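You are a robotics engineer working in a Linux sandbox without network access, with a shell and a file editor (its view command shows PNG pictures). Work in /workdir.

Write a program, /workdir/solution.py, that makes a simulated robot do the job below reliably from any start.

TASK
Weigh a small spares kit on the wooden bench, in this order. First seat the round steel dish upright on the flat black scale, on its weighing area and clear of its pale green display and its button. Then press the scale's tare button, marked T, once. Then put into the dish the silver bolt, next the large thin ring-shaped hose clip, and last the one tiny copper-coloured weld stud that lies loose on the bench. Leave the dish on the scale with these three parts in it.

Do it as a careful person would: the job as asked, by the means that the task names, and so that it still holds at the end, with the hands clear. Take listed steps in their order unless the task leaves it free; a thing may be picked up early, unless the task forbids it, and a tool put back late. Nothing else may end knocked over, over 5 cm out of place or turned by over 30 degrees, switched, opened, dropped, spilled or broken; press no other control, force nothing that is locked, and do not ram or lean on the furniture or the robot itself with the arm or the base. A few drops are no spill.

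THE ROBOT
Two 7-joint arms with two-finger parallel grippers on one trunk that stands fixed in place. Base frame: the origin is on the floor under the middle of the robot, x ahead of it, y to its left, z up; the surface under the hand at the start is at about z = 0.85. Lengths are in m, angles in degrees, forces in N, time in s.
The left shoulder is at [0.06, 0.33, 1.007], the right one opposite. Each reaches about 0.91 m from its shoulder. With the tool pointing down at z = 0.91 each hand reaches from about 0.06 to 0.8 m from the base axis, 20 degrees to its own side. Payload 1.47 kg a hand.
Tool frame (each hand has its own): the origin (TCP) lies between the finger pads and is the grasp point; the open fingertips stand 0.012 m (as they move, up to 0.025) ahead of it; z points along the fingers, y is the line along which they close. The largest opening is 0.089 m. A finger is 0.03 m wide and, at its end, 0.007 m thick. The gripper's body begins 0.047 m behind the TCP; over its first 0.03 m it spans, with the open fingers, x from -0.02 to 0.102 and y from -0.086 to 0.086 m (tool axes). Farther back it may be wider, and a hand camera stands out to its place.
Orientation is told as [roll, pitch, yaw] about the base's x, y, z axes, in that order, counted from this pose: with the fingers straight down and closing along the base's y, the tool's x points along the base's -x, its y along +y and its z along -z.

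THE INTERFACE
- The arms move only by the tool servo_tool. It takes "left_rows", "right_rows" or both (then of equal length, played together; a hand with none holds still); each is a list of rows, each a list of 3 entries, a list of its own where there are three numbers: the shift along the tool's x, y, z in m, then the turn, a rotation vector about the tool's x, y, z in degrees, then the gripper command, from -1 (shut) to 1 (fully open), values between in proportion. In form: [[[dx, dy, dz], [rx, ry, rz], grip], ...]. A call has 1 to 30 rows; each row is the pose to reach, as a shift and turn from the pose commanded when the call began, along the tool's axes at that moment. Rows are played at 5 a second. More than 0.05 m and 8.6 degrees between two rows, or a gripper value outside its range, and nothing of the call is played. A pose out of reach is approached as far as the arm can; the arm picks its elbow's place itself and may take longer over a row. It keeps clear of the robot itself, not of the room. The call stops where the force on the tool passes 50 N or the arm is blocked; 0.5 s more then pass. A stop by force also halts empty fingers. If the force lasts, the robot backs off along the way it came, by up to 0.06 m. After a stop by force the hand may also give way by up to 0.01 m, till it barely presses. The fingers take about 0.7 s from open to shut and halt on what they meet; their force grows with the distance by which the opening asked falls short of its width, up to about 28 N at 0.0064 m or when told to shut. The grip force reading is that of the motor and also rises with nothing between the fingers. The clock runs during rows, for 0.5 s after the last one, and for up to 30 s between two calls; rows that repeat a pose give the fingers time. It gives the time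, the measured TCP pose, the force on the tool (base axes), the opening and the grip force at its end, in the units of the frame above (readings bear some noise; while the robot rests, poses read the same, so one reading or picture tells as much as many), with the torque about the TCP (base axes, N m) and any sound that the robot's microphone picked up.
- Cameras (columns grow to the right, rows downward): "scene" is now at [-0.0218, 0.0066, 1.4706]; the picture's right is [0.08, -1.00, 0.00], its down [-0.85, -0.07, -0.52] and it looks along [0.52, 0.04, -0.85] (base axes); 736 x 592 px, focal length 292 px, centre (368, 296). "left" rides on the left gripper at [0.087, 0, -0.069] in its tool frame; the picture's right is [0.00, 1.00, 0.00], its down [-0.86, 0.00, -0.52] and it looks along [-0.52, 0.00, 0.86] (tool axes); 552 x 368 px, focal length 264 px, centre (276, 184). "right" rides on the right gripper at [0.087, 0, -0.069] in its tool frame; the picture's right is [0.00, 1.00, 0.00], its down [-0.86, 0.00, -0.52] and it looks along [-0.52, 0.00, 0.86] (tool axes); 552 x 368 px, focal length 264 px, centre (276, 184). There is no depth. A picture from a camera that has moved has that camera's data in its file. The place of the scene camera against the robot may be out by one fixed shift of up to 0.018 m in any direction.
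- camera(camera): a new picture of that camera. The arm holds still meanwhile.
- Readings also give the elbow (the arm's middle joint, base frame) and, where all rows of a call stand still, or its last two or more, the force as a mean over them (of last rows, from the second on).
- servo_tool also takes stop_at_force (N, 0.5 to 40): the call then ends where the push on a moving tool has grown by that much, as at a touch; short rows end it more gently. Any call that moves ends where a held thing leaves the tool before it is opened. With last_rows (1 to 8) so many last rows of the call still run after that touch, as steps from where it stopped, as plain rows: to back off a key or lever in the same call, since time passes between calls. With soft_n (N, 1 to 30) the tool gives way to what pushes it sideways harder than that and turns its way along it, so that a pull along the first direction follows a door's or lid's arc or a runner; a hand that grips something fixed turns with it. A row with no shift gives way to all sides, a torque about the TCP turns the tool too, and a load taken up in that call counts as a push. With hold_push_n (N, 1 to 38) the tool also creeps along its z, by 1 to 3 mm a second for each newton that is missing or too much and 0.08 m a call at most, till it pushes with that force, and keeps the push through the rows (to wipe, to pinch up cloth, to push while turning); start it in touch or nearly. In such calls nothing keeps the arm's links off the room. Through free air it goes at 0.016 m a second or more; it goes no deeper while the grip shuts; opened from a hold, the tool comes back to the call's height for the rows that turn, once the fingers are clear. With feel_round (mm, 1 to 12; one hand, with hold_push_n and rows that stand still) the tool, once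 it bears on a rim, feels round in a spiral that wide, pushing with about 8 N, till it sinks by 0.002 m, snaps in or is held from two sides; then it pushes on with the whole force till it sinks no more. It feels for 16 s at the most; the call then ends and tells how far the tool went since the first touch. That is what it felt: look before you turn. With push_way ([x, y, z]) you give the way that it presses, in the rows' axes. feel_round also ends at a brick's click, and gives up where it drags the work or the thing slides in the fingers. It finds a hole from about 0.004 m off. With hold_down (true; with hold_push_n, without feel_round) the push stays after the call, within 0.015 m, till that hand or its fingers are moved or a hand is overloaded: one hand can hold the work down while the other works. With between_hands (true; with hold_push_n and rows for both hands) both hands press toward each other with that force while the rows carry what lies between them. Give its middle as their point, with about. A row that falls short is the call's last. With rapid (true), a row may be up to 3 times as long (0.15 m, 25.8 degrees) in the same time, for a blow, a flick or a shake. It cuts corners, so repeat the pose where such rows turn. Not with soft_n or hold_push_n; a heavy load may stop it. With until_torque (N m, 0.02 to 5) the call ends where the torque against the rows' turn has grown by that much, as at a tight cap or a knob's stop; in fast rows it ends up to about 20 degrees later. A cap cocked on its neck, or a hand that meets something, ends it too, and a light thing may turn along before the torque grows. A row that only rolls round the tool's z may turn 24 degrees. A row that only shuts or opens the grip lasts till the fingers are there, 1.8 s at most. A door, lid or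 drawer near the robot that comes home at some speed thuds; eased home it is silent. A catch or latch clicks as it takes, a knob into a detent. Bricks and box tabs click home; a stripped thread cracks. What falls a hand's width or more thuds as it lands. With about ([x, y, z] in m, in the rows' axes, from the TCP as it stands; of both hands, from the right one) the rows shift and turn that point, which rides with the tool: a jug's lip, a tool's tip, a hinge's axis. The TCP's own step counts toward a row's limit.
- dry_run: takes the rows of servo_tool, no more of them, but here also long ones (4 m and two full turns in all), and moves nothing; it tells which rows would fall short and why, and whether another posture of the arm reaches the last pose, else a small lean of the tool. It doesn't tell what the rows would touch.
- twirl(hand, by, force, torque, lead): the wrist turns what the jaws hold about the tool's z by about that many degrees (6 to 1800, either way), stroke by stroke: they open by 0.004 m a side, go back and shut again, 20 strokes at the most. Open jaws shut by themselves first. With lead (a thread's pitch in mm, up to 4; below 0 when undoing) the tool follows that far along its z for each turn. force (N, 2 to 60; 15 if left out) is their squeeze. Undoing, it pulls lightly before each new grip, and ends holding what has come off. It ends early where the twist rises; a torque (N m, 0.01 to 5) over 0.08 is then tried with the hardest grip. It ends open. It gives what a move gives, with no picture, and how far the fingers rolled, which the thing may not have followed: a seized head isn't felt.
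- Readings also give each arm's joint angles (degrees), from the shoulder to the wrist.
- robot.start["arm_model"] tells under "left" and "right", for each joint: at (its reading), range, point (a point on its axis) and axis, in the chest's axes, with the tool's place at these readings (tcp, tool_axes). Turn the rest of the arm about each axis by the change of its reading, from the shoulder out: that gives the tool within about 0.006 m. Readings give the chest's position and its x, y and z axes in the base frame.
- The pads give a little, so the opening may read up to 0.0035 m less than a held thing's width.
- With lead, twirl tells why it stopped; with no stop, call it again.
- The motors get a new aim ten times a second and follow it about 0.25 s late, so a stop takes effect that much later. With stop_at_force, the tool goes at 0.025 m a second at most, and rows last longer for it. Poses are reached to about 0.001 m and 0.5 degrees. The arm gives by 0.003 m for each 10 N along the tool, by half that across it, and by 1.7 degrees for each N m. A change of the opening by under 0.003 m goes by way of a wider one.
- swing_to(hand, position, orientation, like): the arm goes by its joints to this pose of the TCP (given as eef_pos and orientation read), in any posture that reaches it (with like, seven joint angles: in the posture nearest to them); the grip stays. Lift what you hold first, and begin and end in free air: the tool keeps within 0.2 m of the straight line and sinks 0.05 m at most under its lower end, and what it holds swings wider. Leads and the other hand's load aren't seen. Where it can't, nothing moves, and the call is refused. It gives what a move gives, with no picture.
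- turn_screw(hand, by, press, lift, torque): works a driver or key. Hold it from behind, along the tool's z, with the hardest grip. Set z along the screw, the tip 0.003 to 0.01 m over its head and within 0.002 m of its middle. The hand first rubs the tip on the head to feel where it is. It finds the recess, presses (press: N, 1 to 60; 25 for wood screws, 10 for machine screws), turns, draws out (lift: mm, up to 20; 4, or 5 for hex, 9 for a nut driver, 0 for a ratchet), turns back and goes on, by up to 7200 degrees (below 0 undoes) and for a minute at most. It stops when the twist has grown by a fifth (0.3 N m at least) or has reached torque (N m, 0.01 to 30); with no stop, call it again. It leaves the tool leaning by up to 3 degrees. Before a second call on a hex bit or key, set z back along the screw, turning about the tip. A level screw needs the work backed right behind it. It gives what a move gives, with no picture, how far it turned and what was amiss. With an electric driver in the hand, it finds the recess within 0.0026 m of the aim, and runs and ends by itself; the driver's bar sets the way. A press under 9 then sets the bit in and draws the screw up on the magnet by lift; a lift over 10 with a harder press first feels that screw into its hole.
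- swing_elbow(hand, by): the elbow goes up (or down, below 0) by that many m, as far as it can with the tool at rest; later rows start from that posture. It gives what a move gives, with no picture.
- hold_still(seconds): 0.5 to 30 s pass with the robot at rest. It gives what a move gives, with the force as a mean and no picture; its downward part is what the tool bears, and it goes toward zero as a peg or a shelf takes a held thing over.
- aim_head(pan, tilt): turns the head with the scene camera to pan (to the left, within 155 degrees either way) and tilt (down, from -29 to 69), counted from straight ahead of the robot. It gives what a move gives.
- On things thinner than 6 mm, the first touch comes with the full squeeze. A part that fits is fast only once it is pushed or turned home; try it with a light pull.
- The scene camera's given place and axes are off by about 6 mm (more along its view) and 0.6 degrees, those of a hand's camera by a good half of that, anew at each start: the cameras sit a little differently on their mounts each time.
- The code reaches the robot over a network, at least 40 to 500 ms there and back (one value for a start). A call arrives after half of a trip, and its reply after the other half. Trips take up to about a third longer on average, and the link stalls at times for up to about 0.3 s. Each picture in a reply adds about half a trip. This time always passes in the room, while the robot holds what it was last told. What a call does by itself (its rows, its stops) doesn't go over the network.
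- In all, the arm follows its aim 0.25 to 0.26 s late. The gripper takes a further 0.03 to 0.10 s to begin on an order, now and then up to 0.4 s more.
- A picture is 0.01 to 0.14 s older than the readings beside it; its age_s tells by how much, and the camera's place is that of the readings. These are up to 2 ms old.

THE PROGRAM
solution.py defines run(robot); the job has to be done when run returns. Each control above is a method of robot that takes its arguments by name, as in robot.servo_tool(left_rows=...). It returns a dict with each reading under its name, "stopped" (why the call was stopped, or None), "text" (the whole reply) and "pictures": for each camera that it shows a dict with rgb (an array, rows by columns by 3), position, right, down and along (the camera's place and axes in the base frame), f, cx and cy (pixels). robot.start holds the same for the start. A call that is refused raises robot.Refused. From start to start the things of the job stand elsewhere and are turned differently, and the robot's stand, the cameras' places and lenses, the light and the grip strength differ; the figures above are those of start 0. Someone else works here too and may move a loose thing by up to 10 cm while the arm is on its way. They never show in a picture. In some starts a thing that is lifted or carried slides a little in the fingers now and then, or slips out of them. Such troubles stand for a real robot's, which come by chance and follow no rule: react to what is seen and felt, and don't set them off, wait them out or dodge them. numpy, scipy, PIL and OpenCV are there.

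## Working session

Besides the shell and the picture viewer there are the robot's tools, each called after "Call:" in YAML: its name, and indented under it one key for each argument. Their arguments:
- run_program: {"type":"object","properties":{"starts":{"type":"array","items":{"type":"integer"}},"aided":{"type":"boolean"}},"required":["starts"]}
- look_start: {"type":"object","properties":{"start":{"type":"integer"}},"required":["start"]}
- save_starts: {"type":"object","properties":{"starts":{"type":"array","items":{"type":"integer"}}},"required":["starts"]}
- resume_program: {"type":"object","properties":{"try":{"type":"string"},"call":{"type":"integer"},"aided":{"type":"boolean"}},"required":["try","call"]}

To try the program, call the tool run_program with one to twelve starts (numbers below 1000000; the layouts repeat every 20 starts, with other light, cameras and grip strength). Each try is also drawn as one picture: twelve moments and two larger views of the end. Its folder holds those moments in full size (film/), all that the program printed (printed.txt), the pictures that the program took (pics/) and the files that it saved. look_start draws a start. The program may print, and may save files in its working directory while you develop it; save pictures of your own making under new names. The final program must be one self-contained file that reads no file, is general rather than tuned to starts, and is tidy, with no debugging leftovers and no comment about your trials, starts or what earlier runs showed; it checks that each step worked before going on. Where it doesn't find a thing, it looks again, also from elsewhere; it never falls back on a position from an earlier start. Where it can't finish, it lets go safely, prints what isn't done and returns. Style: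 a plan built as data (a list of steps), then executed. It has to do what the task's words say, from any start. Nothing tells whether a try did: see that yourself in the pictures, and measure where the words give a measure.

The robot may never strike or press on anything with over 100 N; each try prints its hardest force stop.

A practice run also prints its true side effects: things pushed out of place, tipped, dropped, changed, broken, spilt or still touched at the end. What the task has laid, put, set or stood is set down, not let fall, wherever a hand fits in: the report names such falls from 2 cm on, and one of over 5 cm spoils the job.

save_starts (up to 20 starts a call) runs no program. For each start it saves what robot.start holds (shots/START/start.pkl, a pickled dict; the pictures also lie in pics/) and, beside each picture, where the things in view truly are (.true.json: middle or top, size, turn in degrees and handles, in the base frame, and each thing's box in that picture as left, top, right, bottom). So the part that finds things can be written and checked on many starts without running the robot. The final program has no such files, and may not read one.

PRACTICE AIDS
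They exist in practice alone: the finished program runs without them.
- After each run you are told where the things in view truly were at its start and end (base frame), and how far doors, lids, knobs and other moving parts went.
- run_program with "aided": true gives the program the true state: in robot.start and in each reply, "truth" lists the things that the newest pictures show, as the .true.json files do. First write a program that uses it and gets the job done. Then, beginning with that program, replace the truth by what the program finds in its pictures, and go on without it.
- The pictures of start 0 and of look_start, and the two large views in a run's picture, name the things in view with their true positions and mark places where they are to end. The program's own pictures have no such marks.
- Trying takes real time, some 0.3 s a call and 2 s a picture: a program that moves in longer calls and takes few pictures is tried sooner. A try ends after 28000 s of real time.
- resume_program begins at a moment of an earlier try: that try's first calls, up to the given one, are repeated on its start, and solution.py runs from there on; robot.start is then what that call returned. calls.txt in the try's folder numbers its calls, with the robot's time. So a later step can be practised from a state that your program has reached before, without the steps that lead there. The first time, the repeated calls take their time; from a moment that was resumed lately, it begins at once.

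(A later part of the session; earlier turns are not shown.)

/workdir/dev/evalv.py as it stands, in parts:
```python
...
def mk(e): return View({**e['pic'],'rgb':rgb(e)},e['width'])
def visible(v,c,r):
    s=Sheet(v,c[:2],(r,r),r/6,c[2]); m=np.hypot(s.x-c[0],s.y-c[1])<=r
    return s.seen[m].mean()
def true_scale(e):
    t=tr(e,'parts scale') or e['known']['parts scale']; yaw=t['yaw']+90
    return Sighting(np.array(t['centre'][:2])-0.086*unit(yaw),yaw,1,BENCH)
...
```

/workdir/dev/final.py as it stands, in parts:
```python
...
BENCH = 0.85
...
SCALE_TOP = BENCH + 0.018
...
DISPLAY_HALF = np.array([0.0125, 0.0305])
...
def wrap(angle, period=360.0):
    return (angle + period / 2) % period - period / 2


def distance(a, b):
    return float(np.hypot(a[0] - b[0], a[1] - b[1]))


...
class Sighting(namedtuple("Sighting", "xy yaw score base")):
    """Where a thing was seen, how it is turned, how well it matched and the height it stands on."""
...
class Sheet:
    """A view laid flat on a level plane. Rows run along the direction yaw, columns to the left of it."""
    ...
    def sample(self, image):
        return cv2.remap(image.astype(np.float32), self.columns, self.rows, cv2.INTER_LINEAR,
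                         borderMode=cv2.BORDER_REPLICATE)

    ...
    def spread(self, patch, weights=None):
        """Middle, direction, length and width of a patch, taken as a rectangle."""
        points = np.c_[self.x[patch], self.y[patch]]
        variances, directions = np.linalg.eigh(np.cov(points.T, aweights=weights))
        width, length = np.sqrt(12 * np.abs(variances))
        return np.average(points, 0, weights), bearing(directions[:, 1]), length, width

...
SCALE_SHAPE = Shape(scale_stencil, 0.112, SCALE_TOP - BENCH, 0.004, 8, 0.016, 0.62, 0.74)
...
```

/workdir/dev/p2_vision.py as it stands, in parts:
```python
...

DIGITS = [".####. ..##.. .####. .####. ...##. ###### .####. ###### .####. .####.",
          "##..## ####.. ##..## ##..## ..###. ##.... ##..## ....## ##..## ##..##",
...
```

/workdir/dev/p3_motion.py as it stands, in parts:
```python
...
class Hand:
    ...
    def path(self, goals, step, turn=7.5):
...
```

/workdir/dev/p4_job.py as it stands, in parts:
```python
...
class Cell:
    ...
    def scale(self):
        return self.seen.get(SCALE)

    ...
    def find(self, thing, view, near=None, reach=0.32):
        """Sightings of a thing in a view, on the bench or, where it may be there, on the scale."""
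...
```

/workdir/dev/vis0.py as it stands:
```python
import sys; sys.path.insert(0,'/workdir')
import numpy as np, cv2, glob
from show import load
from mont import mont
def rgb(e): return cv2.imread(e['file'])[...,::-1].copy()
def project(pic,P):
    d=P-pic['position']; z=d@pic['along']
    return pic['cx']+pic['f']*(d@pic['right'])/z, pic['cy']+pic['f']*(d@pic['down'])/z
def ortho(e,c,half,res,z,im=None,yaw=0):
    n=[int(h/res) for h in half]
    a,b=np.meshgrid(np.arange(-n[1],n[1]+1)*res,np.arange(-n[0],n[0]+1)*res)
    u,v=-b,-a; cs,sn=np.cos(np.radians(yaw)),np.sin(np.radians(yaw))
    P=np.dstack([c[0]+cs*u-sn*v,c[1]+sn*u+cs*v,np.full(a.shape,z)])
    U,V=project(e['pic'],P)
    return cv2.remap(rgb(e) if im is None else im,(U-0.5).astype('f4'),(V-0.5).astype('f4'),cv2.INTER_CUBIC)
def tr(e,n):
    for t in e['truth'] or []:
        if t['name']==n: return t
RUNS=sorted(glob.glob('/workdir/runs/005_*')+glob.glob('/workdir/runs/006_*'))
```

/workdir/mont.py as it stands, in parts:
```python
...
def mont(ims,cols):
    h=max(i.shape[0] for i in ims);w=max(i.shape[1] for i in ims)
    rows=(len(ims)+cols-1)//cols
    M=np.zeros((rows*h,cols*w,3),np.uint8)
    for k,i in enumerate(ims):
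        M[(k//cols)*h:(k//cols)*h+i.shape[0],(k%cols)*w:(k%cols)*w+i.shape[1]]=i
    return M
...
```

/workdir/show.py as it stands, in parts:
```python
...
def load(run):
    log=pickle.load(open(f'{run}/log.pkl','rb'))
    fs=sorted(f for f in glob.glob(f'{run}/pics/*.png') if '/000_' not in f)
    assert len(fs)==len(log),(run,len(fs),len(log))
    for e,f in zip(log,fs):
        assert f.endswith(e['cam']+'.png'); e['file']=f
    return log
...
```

```bash
cd /workdir && cat dev/spy.py lg.sh show.py dev/evalv.py; ls runs dev
```

```text
# ======== development harness (not part of the final program)
import pickle, sys, contextlib, traceback, time
class Spy:
    def __init__(s,robot):
        s.r=robot; s.start=robot.start; s.Refused=robot.Refused; s.T={}; s.last=dict(robot.start); s.n=0; s.log=[]
        s.note(robot.start)
    def note(s,rep):
        for t in rep.get('truth') or []:
            o=s.T.get(t['name']); s.T[t['name']]=t
            if o and 'centre' in t and t['name'] not in('tub lid','tub','parts dish','parts scale pan','parts scale tare button') and np.linalg.norm(np.subtract(o['centre'],t['centre']))>0.004:
                print('     truth',s.n,t['name'],o['centre'],'->',t['centre'],t.get('yaw'),t.get('tilt'))
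    def where(s):
        f=sys._getframe(2); names=[]; thing=''
        while f:
            if f.f_code.co_name not in('run','_run','call','<module>','carry_out','play','look'): names.append(f.f_code.co_name)
            for k in('thing','part'):
                if not thing and hasattr(f.f_locals.get(k),'name'): thing=f.f_locals[k].name
            if f.f_code.co_name=='run': break
            f=f.f_back
        return '<'.join(names[:3])+(':'+thing if thing else '')
    def __getattr__(s,k):
        def call(**kw):
            w=s.where(); s.n+=1; rep=getattr(s.r,k)(**kw); s.note(rep)
            if k=='camera':
                c=kw['camera']; pic={a:b for a,b in rep['pictures'][c].items() if a!='rgb'}
                s.log.append(dict(n=s.n,tag=w,cam=c,pic=pic,truth=rep.get('truth'),known=dict(s.T),width=s.last.get(c+'_grip_width')))
                print(s.n,'pic',len(s.log)-1,c,w)
            elif k=='dry_run':
                if 'every row' not in rep['text']: print(s.n,'DRY',rep['text'][:220])
            else:
                s.last.update(rep); h='left' if 'left_rows' in kw else 'right'
                extra=[l[:140] for l in rep['text'].split('\n') if not l.startswith(('t:','left_','right_','chest','head','left joints','right joints','taken'))]
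                print(s.n,rep['t'],h,w,rep[h+'_eef_pos'],[round(a) for a in rep[h+'_orientation']],'w',rep[h+'_grip_width'],'gf',rep[h+'_grip_force'],'F',rep[h+'_wrist_force'],[round(j) for j in rep[h+'_joint angles']],*extra)
            return rep
        return call
_run=run
_find=Cell.find
def _spy_find(self,thing,view,near=None,reach=0.32):
    f=_find(self,thing,view,near,reach)
    print('     find',thing.name,reach,[(s.xy.round(3).tolist(),round(float(s.yaw)),round(float(s.score),2),s.base) for s in f]); return f
Cell.find=_spy_find
_insp=Cell.inspect_scale
def _spy_insp(self):
    _insp(self); print('     SCALE',self.scale.xy.round(4),round(self.scale.yaw,1),self.grams,'g offset',round(self.dish_offset,4),round(float(self.seen[DISH].score),2) if DISH in self.seen else None)
Cell.inspect_scale=_spy_insp
def run(robot):
    try:
        with open('out.txt','w') as f, contextlib.redirect_stdout(f):
            spy=Spy(robot)
            try: _run(spy)
            except Exception: traceback.print_exc(file=f); raise
    finally:
        pickle.dump(spy.log,open('log.pkl','wb'))
        L=open('out.txt').read().split('\n')
        print(' | '.join(l.split(': ',1)[0][-22:]+':'+l.split(': ',1)[-1][:50] for l in L if l[:1].isalpha() and not l.startswith('Done')),[l[6:] for l in L if l.startswith('Done')][-1:],len(spy.log))
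#!/bin/bash
# lg.sh run from to : compact log between call numbers
awk -v a=$2 -v b=$3 '{ if ($1 ~ /^[0-9]+$/) n=$1; if (n>=a && n<=b) print }' /workdir/runs/$1/out.txt | sed 's/<_spy_insp//; s/stopped in row/STOP/; s/the push on the tool has changed by as much as was asked/touch/; s/; the commanded pose is now the measured one//' | cut -c1-${4:-230}
import sys,pickle,cv2,numpy as np,glob
from mont import mont
def load(run):
    log=pickle.load(open(f'{run}/log.pkl','rb'))
    fs=sorted(f for f in glob.glob(f'{run}/pics/*.png') if '/000_' not in f)
    assert len(fs)==len(log),(run,len(fs),len(log))
    for e,f in zip(log,fs):
        assert f.endswith(e['cam']+'.png'); e['file']=f
    return log
if __name__=='__main__':
    run=sys.argv[1]; a,b=int(sys.argv[2]),int(sys.argv[3]); cols=int(sys.argv[4]) if len(sys.argv)>4 else 3
    ims=[]
    for e in load(run)[a:b]:
        im=cv2.imread(e['file'])
        if e['cam']=='scene': im=im[60:428,92:644].copy()
        cv2.putText(im,f"{e['n']} {e['cam']} {e['tag']}",(5,20),0,0.6,(0,255,255),2); ims.append(im)
    cv2.imwrite('/tmp/h.png',mont(ims,cols))
import sys,time; sys.path.insert(0,'/workdir/dev')
from vis0 import *
exec(open('/workdir/dev/p1_head.py').read()+open('/workdir/dev/p2_vision.py').read())
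cv2.setNumThreads(1)
def mk(e): return View({**e['pic'],'rgb':rgb(e)},e['width'])
def visible(v,c,r):
    s=Sheet(v,c[:2],(r,r),r/6,c[2]); m=np.hypot(s.x-c[0],s.y-c[1])<=r
    return s.seen[m].mean()
def true_scale(e):
    t=tr(e,'parts scale') or e['known']['parts scale']; yaw=t['yaw']+90
    return Sighting(np.array(t['centre'][:2])-0.086*unit(yaw),yaw,1,BENCH)
K={'scale':('parts scale',0.04,0,360),'dish':('steel parts dish',0.07,0,1),'bolt':('bolt',0.02,180,180),'clip':('hose clip',0.025,90,360),'stud':('weld stud',0.008,0,180)}
SH={'scale':SCALE_SHAPE,'dish':DISH_SHAPE,'bolt':BOLT_SHAPE,'clip':CLIP_SHAPE,'stud':STUD_SHAPE}
def detect(kind,v,base):
    near=v.camera['position'][:2]+0.2*v.camera['along'][:2]
    return SH[kind]._replace(least_score=0.1 if kind=='stud' else 0.4).find(v,near,0.32,base)
def one(a):
    kind,r,tags=a; name,rad,off,per=K[kind]; out=[]
    for i,e in enumerate(load(r)):
        if e['cam']=='scene' or not any(e['tag']==t or (t.endswith('*') and e['tag'].startswith(t[:-1])) for t in tags): continue
        v=mk(e); t=tr(e,name) or e['known'].get(name)
        if t is None: continue
        c=np.array(t['centre']); base=SCALE_TOP if kind=='dish' and c[2]>0.885 else BENCH
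        if kind=='scale': c[:2]=true_scale(e).xy; c[2]=SCALE_TOP
        if kind in('bolt','clip','stud'): v=v.without(true_scale(e))
        if kind in('bolt','clip','stud') and c[2]>0.865: vis=0
        else: vis=visible(v,c,rad)
        t0=time.time(); f=detect(kind,v,base); dt=time.time()-t0
        hit=[s for s in f if distance(s.xy,c)<0.018]; fp=[s for s in f if distance(s.xy,c)>=0.018 and (kind not in('scale','dish') or distance(s.xy,c)>0.05)]
        h=hit[0] if hit else None; g='-'
        if h and kind=='scale':
            h2=fit_display(v,h); g=read_display(v,h2) if h2 else 'nofit'; h=h2 or h
        out.append(dict(r=r.split('/')[-1],i=i,tag=e['tag'],vis=vis,rng=np.linalg.norm(c-e['pic']['position']),score=h.score if h else 0,err=(h.xy-c[:2]) if h else None,g=g,
             dyaw=wrap(h.yaw-t['yaw']-off-(90 if kind=='scale' else 0),per) if h else None,fp=fp[0] if fp else None,dt=dt))
    return out
if __name__=='__main__':
    from multiprocessing import Pool
    from collections import Counter
    kind=sys.argv[1]; tags=sys.argv[2].split(','); runs=sorted(sum([glob.glob('/workdir/runs/'+g+'_*') for g in sys.argv[3].split(',')],[])) if len(sys.argv)>3 else RUNS
    R=sum(Pool(2).map(one,[(kind,r,tags) for r in runs]),[])
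    for tag in sorted(set(x['tag'] for x in R)):
        X=[x for x in R if x['tag']==tag and x['vis']>0.85]
        if not X: continue
        H=[x for x in X if x['err'] is not None and x['g']!='nofit']
        sc=np.array([x['score'] for x in X]); er=np.array([np.hypot(*x['err']) for x in H] or [0])*1000; dy=np.abs([x['dyaw'] for x in H] or [0])
        print(f"{kind} {tag:16s} n={len(X)} score p0/10/50 {np.percentile(sc,[0,10,50]).round(2)} err mm p50/90/100 {np.percentile(er,[50,90,100]).round(1)} yaw {np.percentile(dy,[50,90,100]).round(1)} dt {np.mean([x['dt'] for x in X]):.2f}",dict(Counter(x['g'] for x in X)) if kind=='scale' else '')
    print(' worst:',[(x['r'],x['i'],round(float(x['score']),2),round(float(x['rng']),2)) for x in sorted([x for x in R if x['vis']>0.85],key=lambda x:x['score'])[:5]])
    print(' false:',[(x['r'],x['i'],round(float(x['fp'].score),2),x['fp'].xy.round(2).tolist()) for x in sorted([x for x in R if x['fp']],key=lambda x:-x['fp'].score)[:6]])
dev:
a1.py
crop.py
e1.py
e2.py
e3.py
evalf.py
evalv.py
final.py
lib0.py
p1_head.py
p2_vision.py
p3_motion.py
p4_job.py
spy.py
vis0.py

runs:
002_start0
003_start0
004_start0
005_start0
005_start2
006_start1
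006_start10
006_start3
006_start4
006_start5
006_start6
006_start7
006_start8
006_start9
007_start11
007_start19
008_start11
008_start12
008_start13
008_start19
```

```bash
cd /workdir && cat /tmp/d2.py dev/vis0.py dev/crop.py; python3 /tmp/d2.py; cat mont.py
```

```text
import sys; sys.path.insert(0,'/workdir/dev')
from evalv import *
ims=[];big=[]
for r in sorted(glob.glob('/workdir/runs/008_*')):
    L=load(r); k=0;m=0
    for i,e in enumerate(L):
        if 'inspect' in e['tag'] and 'locate' not in e['tag']:
            k+=1
            if k%2 or k>14: continue
            sc=true_scale(e); ims.append(ortho(e,sc.xy,(0.024,0.044),0.0004,0.868)[...,::-1])
        if e['tag'].startswith('add_part'):
            v=mk(e); c=e['known']['steel parts dish']['centre']
            f=DISH_SHAPE._replace(least_score=0.2).find(v,c[:2],0.015,SCALE_TOP)
            print(r[-7:],i,e['tag'],[(round(float(s.score),2),round(distance(s.xy,c),4)) for s in f[:1]])
            m+=1
            if (r[-2:],i) in(("11",27),("12",10),("12",43)): big.append(cv2.imread(e['file']))
cv2.imwrite('/tmp/h.png',np.vstack([mont(ims,7)[:,:1533],mont(big[:6],3)[:,:1533]]))
import sys; sys.path.insert(0,'/workdir')
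import numpy as np, cv2, glob
from show import load
from mont import mont
def rgb(e): return cv2.imread(e['file'])[...,::-1].copy()
def project(pic,P):
    d=P-pic['position']; z=d@pic['along']
    return pic['cx']+pic['f']*(d@pic['right'])/z, pic['cy']+pic['f']*(d@pic['down'])/z
def ortho(e,c,half,res,z,im=None,yaw=0):
    n=[int(h/res) for h in half]
    a,b=np.meshgrid(np.arange(-n[1],n[1]+1)*res,np.arange(-n[0],n[0]+1)*res)
    u,v=-b,-a; cs,sn=np.cos(np.radians(yaw)),np.sin(np.radians(yaw))
    P=np.dstack([c[0]+cs*u-sn*v,c[1]+sn*u+cs*v,np.full(a.shape,z)])
    U,V=project(e['pic'],P)
    return cv2.remap(rgb(e) if im is None else im,(U-0.5).astype('f4'),(V-0.5).astype('f4'),cv2.INTER_CUBIC)
def tr(e,n):
    for t in e['truth'] or []:
        if t['name']==n: return t
RUNS=sorted(glob.glob('/workdir/runs/005_*')+glob.glob('/workdir/runs/006_*'))
import sys; sys.path.insert(0,'/workdir/dev')
from evalv import *
def crops(items,cols=6,half=0.06,out='/tmp/h.png'):
    ims=[]
    for kind,r,i,xy in items:
        e=load('/workdir/runs/'+r)[i]; v=mk(e); v=v.without(true_scale(e)) if kind in('bolt','clip','stud') else v
        if xy is None: xy=(tr(e,K[kind][0]) or e['known'][K[kind][0]])['centre'][:2]
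        z=BENCH+SH[kind].height; res=half/130
        im=ortho(e,xy,(half,half),res,z)[...,::-1].copy(); n=im.shape[0]//2
        for s in SH[kind]._replace(least_score=0.2).find(v,xy,0.02,BENCH)[:1]:
            P=lambda p:(int(n-(p[1]-xy[1])/res),int(n-(p[0]-xy[0])/res))
            cv2.circle(im,P(s.xy),3,(0,255,0),1); cv2.line(im,P(s.point((0.012,0))),P(s.point((0.029,0))),(0,255,0),1)
            cv2.putText(im,f'{s.score:.2f}',(5,45),0,0.6,(0,255,0),2)
        cv2.putText(im,f'{kind} {r[4:]} {i}',(5,20),0,0.55,(0,255,255),2); ims.append(im)
    cv2.imwrite(out,mont(ims,cols))
if __name__=='__main__': crops(eval(sys.argv[1]))
start11 11 add_part:bolt [(0.64, 0.0032)]
start11 16 add_part:hose clip [(0.72, 0.0031)]
start11 27 add_part:weld stud [(0.55, 0.0017)]
start12 10 add_part:bolt [(0.49, 0.0128)]
start12 14 add_part:bolt [(0.49, 0.0037)]
start12 18 add_part:bolt [(0.52, 0.0027)]
start12 22 add_part:bolt [(0.49, 0.0114)]
start12 26 add_part:bolt [(0.52, 0.0017)]
start12 34 add_part:bolt [(0.6, 0.003)]
start12 39 add_part:hose clip [(0.66, 0.0055)]
start12 43 add_part:weld stud [(0.41, 0.0209)]
start12 47 add_part:weld stud [(0.41, 0.0218)]
start12 52 add_part:weld stud [(0.39, 0.0224)]
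start12 56 add_part:weld stud [(0.4, 0.0227)]
start12 61 add_part:weld stud [(0.41, 0.0213)]
start12 65 add_part:weld stud [(0.34, 0.0206)]
import sys,cv2,numpy as np
def mont(ims,cols):
    h=max(i.shape[0] for i in ims);w=max(i.shape[1] for i in ims)
    rows=(len(ims)+cols-1)//cols
    M=np.zeros((rows*h,cols*w,3),np.uint8)
    for k,i in enumerate(ims):
        M[(k//cols)*h:(k//cols)*h+i.shape[0],(k%cols)*w:(k%cols)*w+i.shape[1]]=i
    return M
if __name__=='__main__':
    for g in range(2):
        ims=[]
        for s in range(g*10,g*10+10):
            im=cv2.imread(f'shots/{s}/pics/000_scene.png')[60:380,100:700].copy()
            cv2.putText(im,str(s),(5,25),0,0.8,(0,255,255),2)
            ims.append(im)
        cv2.imwrite(f'/tmp/sc{g}.png',mont(ims,3))
```

View /workdir/start0/pics/000_scene.png

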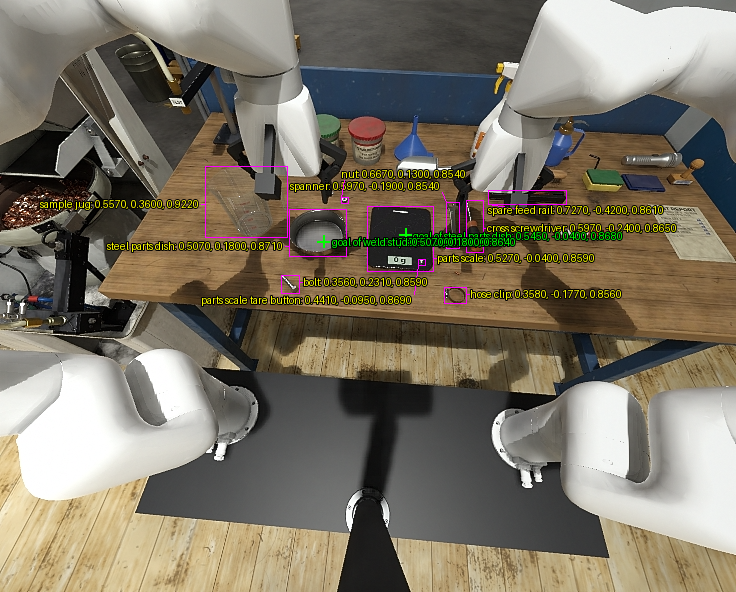

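View /tmp/h.png

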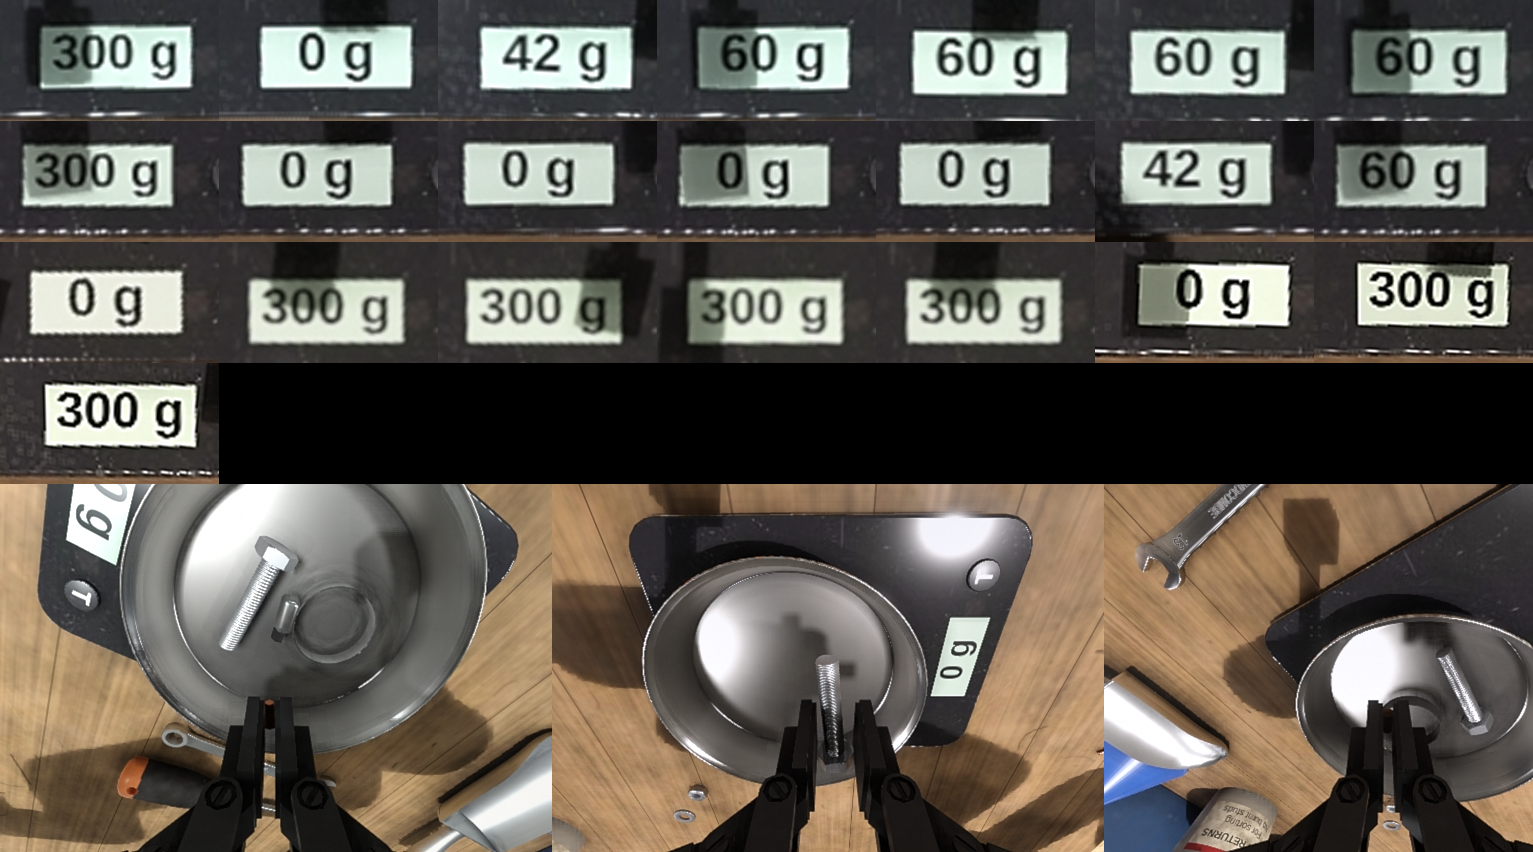

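```bash
cd /workdir && fc-list | grep -i liberation | head -5; find / -iname "*LiberationSans-Bold*" 2>/dev/null | head; cat > /tmp/d3.py <<'E'
import sys; sys.path.insert(0,'/workdir/dev')
from evalv import *
import pickle
D=[]
for r in sorted(glob.glob('/workdir/runs/00[5678]_*')):
    try: L=load(r)
    except Exception as ex: print(r,ex); continue
    for i,e in enumerate(L):
        if e['cam']=='scene': continue
        if not (tr(e,'parts scale') or e['known'].get('parts scale')): continue
        sc=true_scale(e); v=mk(e); c=np.r_[sc.xy,SCALE_TOP]
        if visible(v,c,0.036)<0.99: continue
        rng=np.linalg.norm(c-e['pic']['position'])
        if rng>0.33: continue
        rough=max(SCALE_SHAPE.find(v,sc.xy,0.03,BENCH),key=lambda s:s.score,default=None)
        D.append(dict(r=r,i=i,tag=e['tag'],rng=rng,rough=None if rough is None else tuple(rough),e=e))
pickle.dump(D,open('/tmp/disp.pkl','wb'))
from collections import Counter
print(len(D),Counter((d['tag'],d['rough'] is not None) for d in D))
E
python3 /tmp/d3.py
```

```text
217 Counter({('look_at<inspect_scale<_spy_insp', True): 105, ('scale', True): 13, ('button', True): 11, ('survey', True): 10, ('before tare', True): 7, ('after tare', True): 7, ('after weld stud', True): 7, ('add_part:bolt', True): 7, ('after hose clip', True): 6, ('look_at<locate<inspect_scale:scale', True): 6, ('bolt held', True): 5, ('after bolt', True): 5, ('dish', True): 4, ('dish held', True): 3, ('dish seated', True): 3, ('hose clip', True): 3, ('weld stud', False): 2, ('weld stud held', False): 2, ('weld stud', True): 2, ('weld stud held', True): 2, ('look_at<locate<pick_up:weld stud', True): 2, ('lost bolt', True): 1, ('lost hose clip', True): 1, ('lost weld stud', False): 1, ('lost weld stud', True): 1, ('hose clip held', True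): 1})bash: fc-list: command not found
```

```bash
cd /workdir && cat > /tmp/d4.py <<'E'
import sys; sys.path.insert(0,'/workdir/dev')
from evalv import *
import pickle
D=[d for d in pickle.load(open('/tmp/disp.pkl','rb')) if d['rough']]
def fit(view, scale, frac):
    sheet = Sheet(view, scale.xy, DISPLAY_HALF + 0.009, 0.0003, SCALE_TOP, scale.yaw)
    green = sheet.sample(view.rgb[..., 1])
    lit = (green > np.percentile(green, [20, 85]) @ [1-frac,frac]) & sheet.seen
    lit = cv2.morphologyEx(lit.astype(np.uint8), cv2.MORPH_OPEN, np.ones((3, 3), np.uint8))
    outlines, _ = cv2.findContours(lit, cv2.RETR_EXTERNAL, cv2.CHAIN_APPROX_NONE)
    inside = cv2.fillConvexPoly(np.zeros_like(lit), cv2.convexHull(max(outlines, key=cv2.contourArea)), 1) > 0
    xy, yaw, length, width = sheet.spread(inside)
    return scale._replace(xy=xy, yaw=wrap(scale.yaw + wrap(yaw + 90 - scale.yaw, 180))),length,width
for frac in (0.5,0.4,0.3,0.25):
    R=[]
    for d in D:
        v=d.setdefault('v',None) or mk(d['e']); d['v']=v; s,l,w=fit(v,Sighting(*d['rough']),frac); t=true_scale(d['e'])
        R.append((l*1e3,w*1e3,distance(s.xy,t.xy)*1e3,abs(wrap(s.yaw-t.yaw))))
        if frac==0.3: d['s']=s; d['lw']=(l,w)
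    print(frac,'\n',np.percentile(R,[0,2,10,50,90,98,100],axis=0).round(1).T)
ims=[]
for d in D[::3]:
    sheet = Sheet(d['v'], d['s'].xy, DISPLAY_HALF - 0.0015, 0.0003, SCALE_TOP, d['s'].yaw + 180)
    green = sheet.sample(d['v'].rgb[..., 1])
    paper=cv2.morphologyEx(green,cv2.MORPH_CLOSE,np.ones((25,25),np.uint8))
    ink=1-green/paper; ink/=np.percentile(ink,97)
    im=np.clip(255*(1-ink),0,255).astype(np.uint8); im=cv2.copyMakeBorder(im,1,1,1,1,cv2.BORDER_CONSTANT)
    ims.append(np.dstack([im]*3))
cv2.imwrite('/tmp/h.png',mont(ims,7))
E
python3 /tmp/d4.py
```

```text
0.5 
 [[31.1 39.1 52.8 60.3 61.7 68.6 74.7]
 [17.8 23.7 24.1 24.7 25.4 29.7 35.2]
 [ 0.3  0.7  1.6  3.9 10.1 13.9 15.4]
 [ 0.   0.   0.   0.3  6.4 10.6 18. ]]
0.4 
 [[46.  54.7 59.  60.5 62.2 69.  75.4]
 [19.9 23.9 24.5 25.  26.  32.1 37. ]
 [ 0.5  0.8  1.6  3.6  5.6 10.4 15.1]
 [ 0.   0.   0.   0.3  3.7  7.4 14.2]]
0.3 
 [[54.4 59.1 59.9 60.9 62.7 69.3 75.5]
 [19.4 24.5 24.9 25.3 26.6 33.9 38.8]
 [ 0.6  0.8  1.6  3.6  5.3  8.7 13.6]
 [ 0.   0.   0.   0.3  1.1  6.5  8.1]]
0.25 
 [[58.1 59.3 60.2 61.1 63.  69.6 75.5]
 [24.4 24.6 25.  25.5 27.1 33.9 39.4]
 [ 0.6  1.   1.7  3.6  5.4  8.9 13.1]
 [ 0.   0.   0.   0.2  1.1  6.5 10.4]]
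```

View /tmp/h.png

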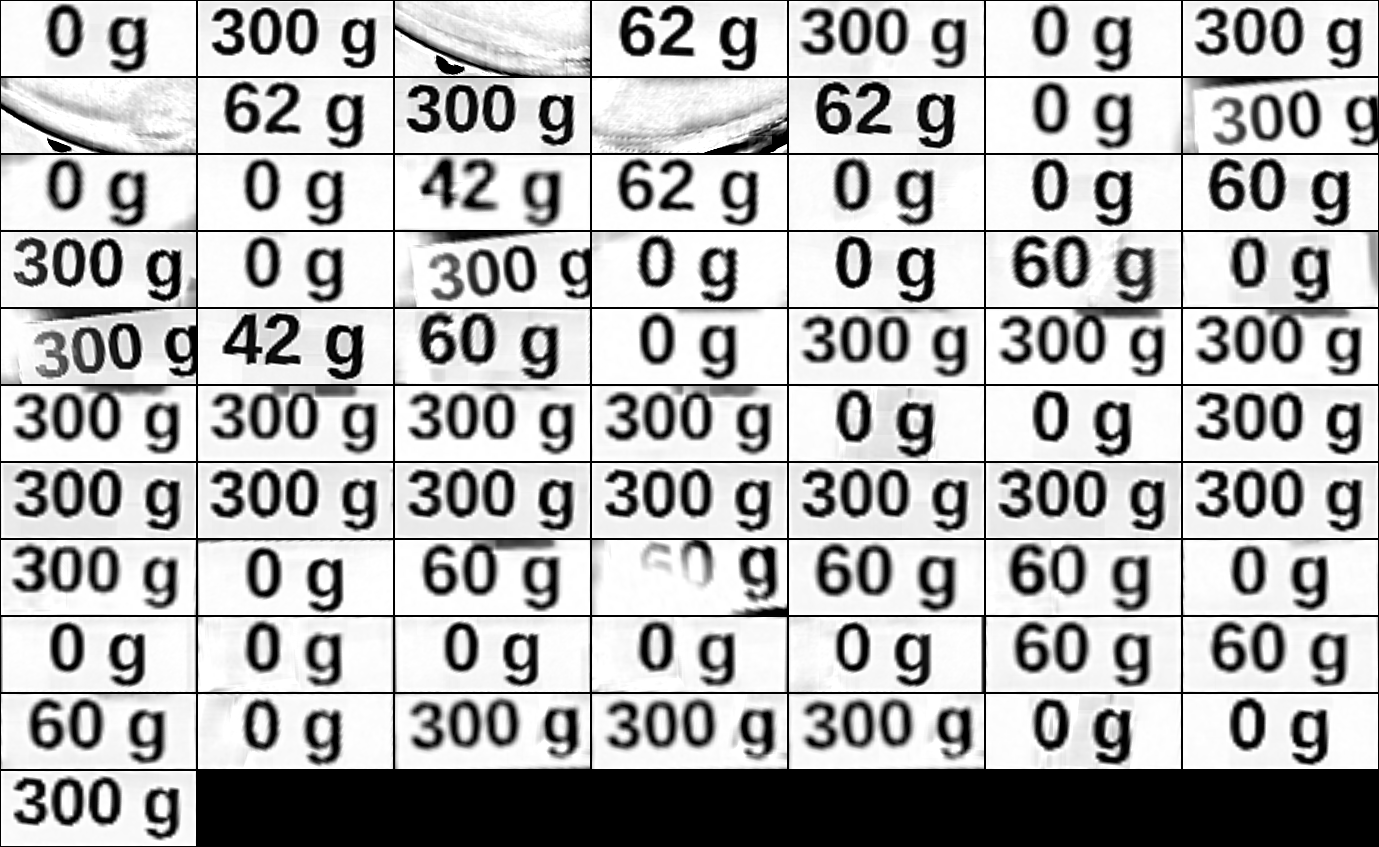

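```bash
cd /workdir && python3 - <<'E'
s=open('dev/p2_vision.py').read()
i=s.index('DIGITS = [')
s=s[:i]+'''# The display's font: the digits, the minus sign and the unit with the space before it.
FONT = [".####. ..##.. .####. .####. ...##. .##### .####. ###### .####. .####. ... ...........",
        "##..## ####.. ##..## ##..## ..###. .#.... ##..## ....## ##..## ##..## ... ...........",
        "##..## ..##.. ....## ....## ..###. ##.... ##.... ...##. ##..## ##..## ... .....#####.",
        "##..## ..##.. ...##. ..###. .#.##. #####. #####. ...##. .####. ##..## ... ....##..##.",
        "##..## ..##.. ..##.. ...### ##.##. ##..## ##..## ..##.. ##..## .##### ### ....##..##.",
        "##..## ..##.. .##... ....## ###### ....## ##..## ..##.. ##..## ....## ### ....##..##.",
        "##..## ..##.. ##.... ##..## ...##. ##..## ##..## .##... ##..## ##..## ... ....##..##.",
        ".####. ###### ###### .####. ...##. .####. .####. .##... .####. .####. ... .....#####.",
        "...... ...... ...... ...... ...... ...... ...... ...... ...... ...... ... ........##.",
        "...... ...... ...... ...... ...... ...... ...... ...... ...... ...... ... .....####.."]
GLYPHS = {name: np.array([[mark == "#" for mark in "." + row] for row in rows], np.float32)
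          for name, rows in zip("0123456789-g", zip(*map(str.split, FONT)))}
FONT_DOT = np.array([0.00179, 0.00152])
READINGS = range(-500, 500)


def fit_display(view, scale):
    """The scale placed exactly by its display's outline, or None if that is hidden or glared over."""
    sheet = Sheet(view, scale.xy, DISPLAY_HALF + 0.009, 0.0003, SCALE_TOP, scale.yaw)
    green = sheet.sample(view.rgb[..., 1])
    lit = (green > np.percentile(green, [20, 85]) @ [0.72, 0.28]) & sheet.seen
    lit = cv2.morphologyEx(lit.astype(np.uint8), cv2.MORPH_OPEN, np.ones((3, 3), np.uint8))
    outlines, _ = cv2.findContours(lit, cv2.RETR_EXTERNAL, cv2.CHAIN_APPROX_NONE)
    if not outlines:
        return None
    inside = cv2.fillConvexPoly(np.zeros_like(lit), cv2.convexHull(max(outlines, key=cv2.contourArea)), 1) > 0
    xy, yaw, length, width = sheet.spread(inside)
    if np.abs([width, length] - 2 * DISPLAY_HALF).max() > 0.0026:
        return None
    return scale._replace(xy=xy, yaw=wrap(scale.yaw + wrap(yaw + 90 - scale.yaw, 180)))


def lettering(grams, cell, width):
    """A reading as the display would show it, in the middle of a strip."""
    dots = np.hstack([GLYPHS[name] for name in f"{grams}g"])
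    text = cv2.resize(dots, None, fx=FONT_DOT[1] / cell, fy=FONT_DOT[0] / cell, interpolation=cv2.INTER_LINEAR)
    before = (width - text.shape[1]) // 2
    return np.pad(text, [(0, 0), (before, width - text.shape[1] - before)])


def read_display(view, scale):
    """The grams shown, or None if no reading looks much like the display."""
    sheet = Sheet(view, scale.xy, DISPLAY_HALF - 0.0012, 0.0005, SCALE_TOP, scale.yaw + 180)
    green = sheet.sample(view.rgb[..., 1]) + 1
    ink = np.pad(1 - green / cv2.morphologyEx(green, cv2.MORPH_CLOSE, np.ones((15, 15), np.uint8)), 3)
    likeness = [cv2.matchTemplate(ink, lettering(grams, sheet.cell, green.shape[1]), cv2.TM_CCOEFF_NORMED).max()
                for grams in READINGS]
    global LIKE; LIKE = likeness
    return READINGS[np.argmax(likeness)] if max(likeness) > 0.7 else None
'''
open('dev/p2_vision.py','w').write(s)
E
cat > /tmp/d5.py <<'E'
import sys; sys.path.insert(0,'/workdir/dev')
import evalv
from evalv import *
import pickle
D=[d for d in pickle.load(open('/tmp/disp.pkl','rb')) if d['rough']]
from collections import defaultdict
R=defaultdict(list); ims=defaultdict(list); nofit=[]
for d in D:
    v=mk(d['e']); s=fit_display(v,Sighting(*d['rough']))
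    if not s: nofit.append(d['tag']); continue
    t=time.time(); g=read_display(v,s); dt=time.time()-t; L=np.array(evalv.LIKE); o=np.argsort(-L)
    R[g].append((L[o[0]],L[o[0]]-L[o[1]],READINGS[o[1]]))
    sheet = Sheet(v, s.xy, DISPLAY_HALF - 0.0012, 0.0005, SCALE_TOP, s.yaw + 180)
    ims[g].append(sheet.sample(v.rgb)[...,::-1].astype(np.uint8))
print('nofit',nofit,dt)
A=[]
for g,r in R.items():
    r=np.array(r); print(g,len(r),np.percentile(r[:,0],[0,10,50]).round(2),np.percentile(r[:,1],[0,10,50]).round(3),set(r[:,2]))
    lt=np.dstack([(255-255*lettering(g or 0,0.0005,119)).astype(np.uint8)]*3)
    A+=[lt]+ims[g]
cv2.imwrite('/tmp/h.png',mont(A,13))
E
python3 /tmp/d5.py
```

```text
nofit ['button', 'bolt held', 'button', 'button', 'bolt held', 'button', 'bolt held', 'button', 'button', 'hose clip', 'hose clip', 'bolt held', 'button', 'button', 'button', 'button', 'bolt held', 'add_part:bolt', 'look_at<locate<pick_up:weld stud', 'look_at<locate<pick_up:weld stud', 'add_part:bolt'] 1.2099742889404297
0 72 [0.71 0.73 0.76] [0.019 0.023 0.028] {np.float64(8.0), np.float64(9.0), np.float64(3.0)}
300 71 [0.74 0.79 0.84] [0.002 0.011 0.021] {np.float64(380.0), np.float64(100.0), np.float64(308.0), np.float64(360.0)}
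12 10 [0.71 0.71 0.73] [0.006 0.009 0.025] {np.float64(17.0), np.float64(42.0)}
None 28 [0.59 0.61 0.64] [0.    0.001 0.006] {np.float64(-91.0), np.float64(42.0), np.float64(17.0), np.float64(50.0), np.float64(52.0), np.float64(-71.0), np.float64(60.0), np.float64(62.0)}
60 10 [0.71 0.72 0.73] [0.004 0.005 0.012] {np.float64(50.0)}
```

View /tmp/h.png

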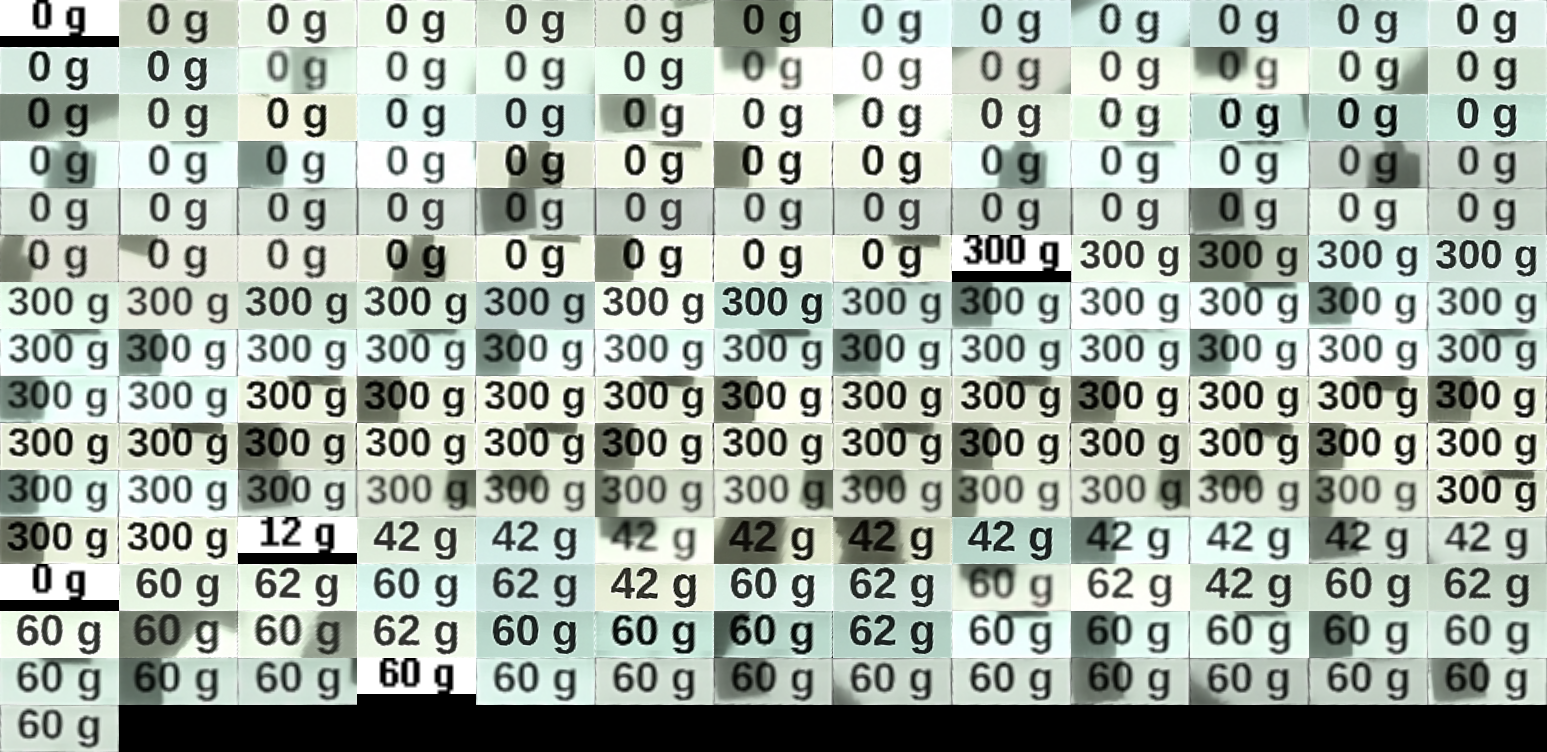

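```bash
cd /workdir && cat > /tmp/d6.py <<'E'
import sys; sys.path.insert(0,'/workdir/dev')
import evalv
from evalv import *
import pickle
D=[d for d in pickle.load(open('/tmp/disp.pkl','rb')) if d['rough']]
I=[]
for d in D:
    v=mk(d['e']); s=fit_display(v,Sighting(*d['rough']))
    if not s: continue
    sheet = Sheet(v, s.xy, DISPLAY_HALF - 0.0006, 0.0002, SCALE_TOP, s.yaw + 180)
    green = sheet.sample(v.rgb[...,1])+1
    ink=1 - green / cv2.morphologyEx(green, cv2.MORPH_CLOSE, np.ones((37, 37), np.uint8))
    I.append((ink/np.percentile(ink,97),d))
X=np.array([cv2.GaussianBlur(i,(0,0),4).ravel() for i,_ in I]); C=np.corrcoef(X)
left=set(range(len(I))); groups=[]
while left:
    k=max(left,key=lambda k:sum(C[k,j]>0.93 for j in left)); g=[j for j in left if C[k,j]>0.93]; left-=set(g); groups.append(g)
print([len(g) for g in groups])
A=[]; M=[]
for g in groups[:8]:
    g=sorted(g,key=lambda j:I[j][1]['rng'])[:12]
    m=np.mean([I[j][0] for j in g],0); M.append(m)
    n,_,st,_=cv2.connectedComponentsWithStats((m>0.5).astype(np.uint8))
    print(m.shape,sorted([(round((b[0]-m.shape[1]/2)*.2,1),round((b[0]+b[2]-m.shape[1]/2)*.2,1),round((b[1]-m.shape[0]/2)*.2,1),round((b[1]+b[3]-m.shape[0]/2)*.2,1)) for b in st[1:].tolist() if b[4]>300]))
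    A.append(np.dstack([np.clip(255-255*m,0,255).astype(np.uint8)]*3))
pickle.dump(M,open('/tmp/avg.pkl','wb'))
cv2.imwrite('/tmp/h.png',mont(A,4))
E
python3 /tmp/d6.py
```

```text
[70, 61, 23, 12, 7, 4, 3, 3, 3, 1, 1, 1, 1, 1]
(121, 301) [(-14.7, -4.7, -9.7, 5.3), (3.3, 13.9, -6.3, 9.5)]
(121, 301) [(-25.3, -15.7, -9.1, 4.9), (-13.9, -4.5, -9.1, 4.9), (-2.7, 6.7, -9.1, 4.9), (14.1, 24.1, -5.9, 8.9)]
(121, 301) [(-21.1, -10.7, -9.9, 5.5), (-9.1, 1.3, -9.9, 5.3), (9.3, 19.9, -6.5, 9.7)]
(121, 301) [(-21.5, -10.1, -9.7, 5.1), (-9.1, 1.3, -9.9, 5.3), (9.3, 19.9, -6.3, 9.7)]
(121, 301) [(-21.1, -10.7, -9.9, 5.3), (-8.9, 1.3, -9.9, 5.3), (9.3, 20.3, -6.5, 9.7)]
(121, 301) [(-21.9, -11.3, -9.9, 5.1), (-9.7, 0.7, -9.9, 5.3), (8.7, 19.5, -6.3, 9.5)]
(121, 301) [(-24.9, -15.5, -8.9, 5.1), (-13.7, -4.5, -9.1, 5.1), (-4.5, 21.3, -12.1, 4.9), (14.1, 23.9, -5.7, 8.7)]
(121, 301) [(-24.5, -14.9, -8.9, 5.1), (-13.3, -3.9, -9.1, 4.7), (-1.9, 7.5, -9.5, 4.5), (15.1, 25.3, -6.5, 8.3)]
```

View /tmp/h.png

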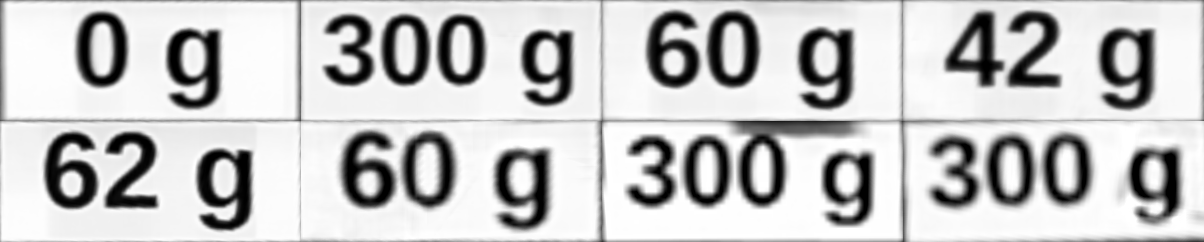

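```bash
cd /workdir && cat > /tmp/d7.py <<'E'
import pickle,numpy as np,cv2
M=pickle.load(open('/tmp/avg.pkl','rb'))
def g(m,xc,y0,dot,nx,ny):
    out=np.zeros((ny,nx))
    for r in range(ny):
        for c in range(nx):
            x=150+(xc+(c-nx/2)*dot)/.2; y=60+(y0+r*dot)/.2
            out[r,c]=m[int(round(y)):int(round(y+dot/.2)),int(round(x)):int(round(x+dot/.2))].mean()
    return out
G=[g(M[0],-9.7,-9.8,1.5,7,13),g(M[3],-3.9,-9.8,1.5,7,13),g(M[1],-20.5,-9.1,1.4,7,13),g(M[3],-15.7,-9.8,1.5,7,13),g(M[2],-15.9,-9.8,1.5,7,13),g(M[0],8.6,-9.8,1.5,7,13)]
for r in range(13): print('  '.join(''.join('#' if v>0.62 else '+' if v>0.33 else '.' for v in x[r]) for x in G))
E
python3 /tmp/d7.py
```

```text
..###..  .+###+.  .+###+.  ...+##.  ..+##+.  .......
.##+##.  +##+##+  +##+##+  ...###.  .#####+  .......
+#+..#+  +#...##  ++...##  ..####.  +#+....  ..++..+
##...##  ....+##  .....#+  .+#+##.  +#.....  +######
##...##  ....##+  ..+###.  .#+.##.  ######.  ##...##
##...##  ...##+.  ..+###.  +#..##.  ###.+##  ##...##
##...##  .+##...  .....##  ##++##+  ##...##  ##...##
+#+..##  .##....  ++...##  #######  +#+..##  ##...##
.##.##+  ###++++  +##++##  ....##.  .##++##  +#+.+##
.+###+.  #######  .+####.  ....##.  .+####.  .###+##
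.......  .......  .......  .......  .......  .....##
.......  .......  .......  .......  .......  +##.+#+
.......  .......  .......  .......  .......  .+###+.
```

```bash
cd /workdir && python3 - <<'E'
G={
'0':"..###.. .##+##. +#+.+#+ ##...## ##...## ##...## ##...## +#+.+#+ .##+##. ..###..",
'1':"..+##.. +####.. +#+##.. ...##.. ...##.. ...##.. ...##.. ...##.. .++##++ +######",
'2':".+###+. +##+##+ +#...## ....+## ....##+ ...##+. .+##... .##.... ###++++ #######",
'3':".+###+. +##+##+ ++...## .....#+ ..+###. ..+###. .....## ++...## +##++## .+####.",
'4':"...+##. ...###. ..####. .+#+##. .#+.##. +#..##. ##++##+ ####### ....##. ....##.",
'5':".#####+ +##++++ +#+.... +####+. +##+##+ .....## .....## ++...## ###+##+ .+###+.",
'6':"..+##+. .#####+ +#+.... +#..... ######. ###.+## ##...## +#+..## .##++## .+####.",
'7':"####### +++++## ....+#+ ...+#+. ...##.. ..+#+.. ..##+.. ..##... .+##... .+##...",
'8':".+###+. +##+##+ +#...#+ +#+.+#+ .+###+. +##+##+ ##...## ##...## +##+##+ .+###+.",
'-':".... .... .... .... .... ++++ #### .... .... ....",
'g':"....... ....... ..++..+ +###### ##...## ##...## ##...## ##...## +#+.+## .###+## .....## +##.+#+ .+###+."}
G={k:v.split() for k,v in G.items()}
G['9']=[r[::-1] for r in G['6'][::-1]]
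G['g']=['....'+r+'.' for r in G['g']]
rows=[' '.join((G[k]+['.'*len(G[k][0])]*3)[r] for k in '0123456789-g') for r in range(13)]
s=open('dev/p2_vision.py').read()
i=s.index('FONT = ['); j=s.index('def fit_display')
s=s[:i]+'FONT = ['+',\n        '.join(f'"{r}"' for r in rows)+''']
GLYPHS = {name: np.array([[".+#".index(dot) for dot in "." + row] for row in rows], np.float32)
          for name, rows in zip("0123456789-g", zip(*map(str.split, FONT)))}
FONT_DOT, WIDEST_TEXT = 0.0015, 0.0518
READINGS = range(-400, 500)


'''+s[j:]
s=s.replace('''    text = cv2.resize(dots, None, fx=FONT_DOT[1] / cell, fy=FONT_DOT[0] / cell, interpolation=cv2.INTER_LINEAR)
''','''    zoom = min(FONT_DOT, WIDEST_TEXT / dots.shape[1]) / cell
    text = cv2.resize(dots, None, fx=zoom, fy=zoom)
''')
open('dev/p2_vision.py','w').write(s)
E
python3 /tmp/d5.py
```

```text
nofit ['button', 'bolt held', 'button', 'button', 'bolt held', 'button', 'bolt held', 'button', 'button', 'hose clip', 'hose clip', 'bolt held', 'button', 'button', 'button', 'button', 'bolt held', 'add_part:bolt', 'look_at<locate<pick_up:weld stud', 'look_at<locate<pick_up:weld stud', 'add_part:bolt'] 1.0384411811828613
0 72 [0.91 0.92 0.94] [0.034 0.041 0.049] {np.float64(8.0), np.float64(9.0), np.float64(6.0)}
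300 71 [0.86 0.91 0.94] [0.024 0.03  0.033] {np.float64(390.0), np.float64(360.0), np.float64(308.0), np.float64(309.0), np.float64(380.0)}
42 12 [0.9  0.91 0.93] [0.05  0.052 0.054] {np.float64(43.0)}
60 29 [0.87 0.9  0.92] [0.004 0.008 0.014] {np.float64(80.0)}
62 7 [0.89 0.9  0.91] [0.005 0.006 0.008] {np.float64(82.0)}
```

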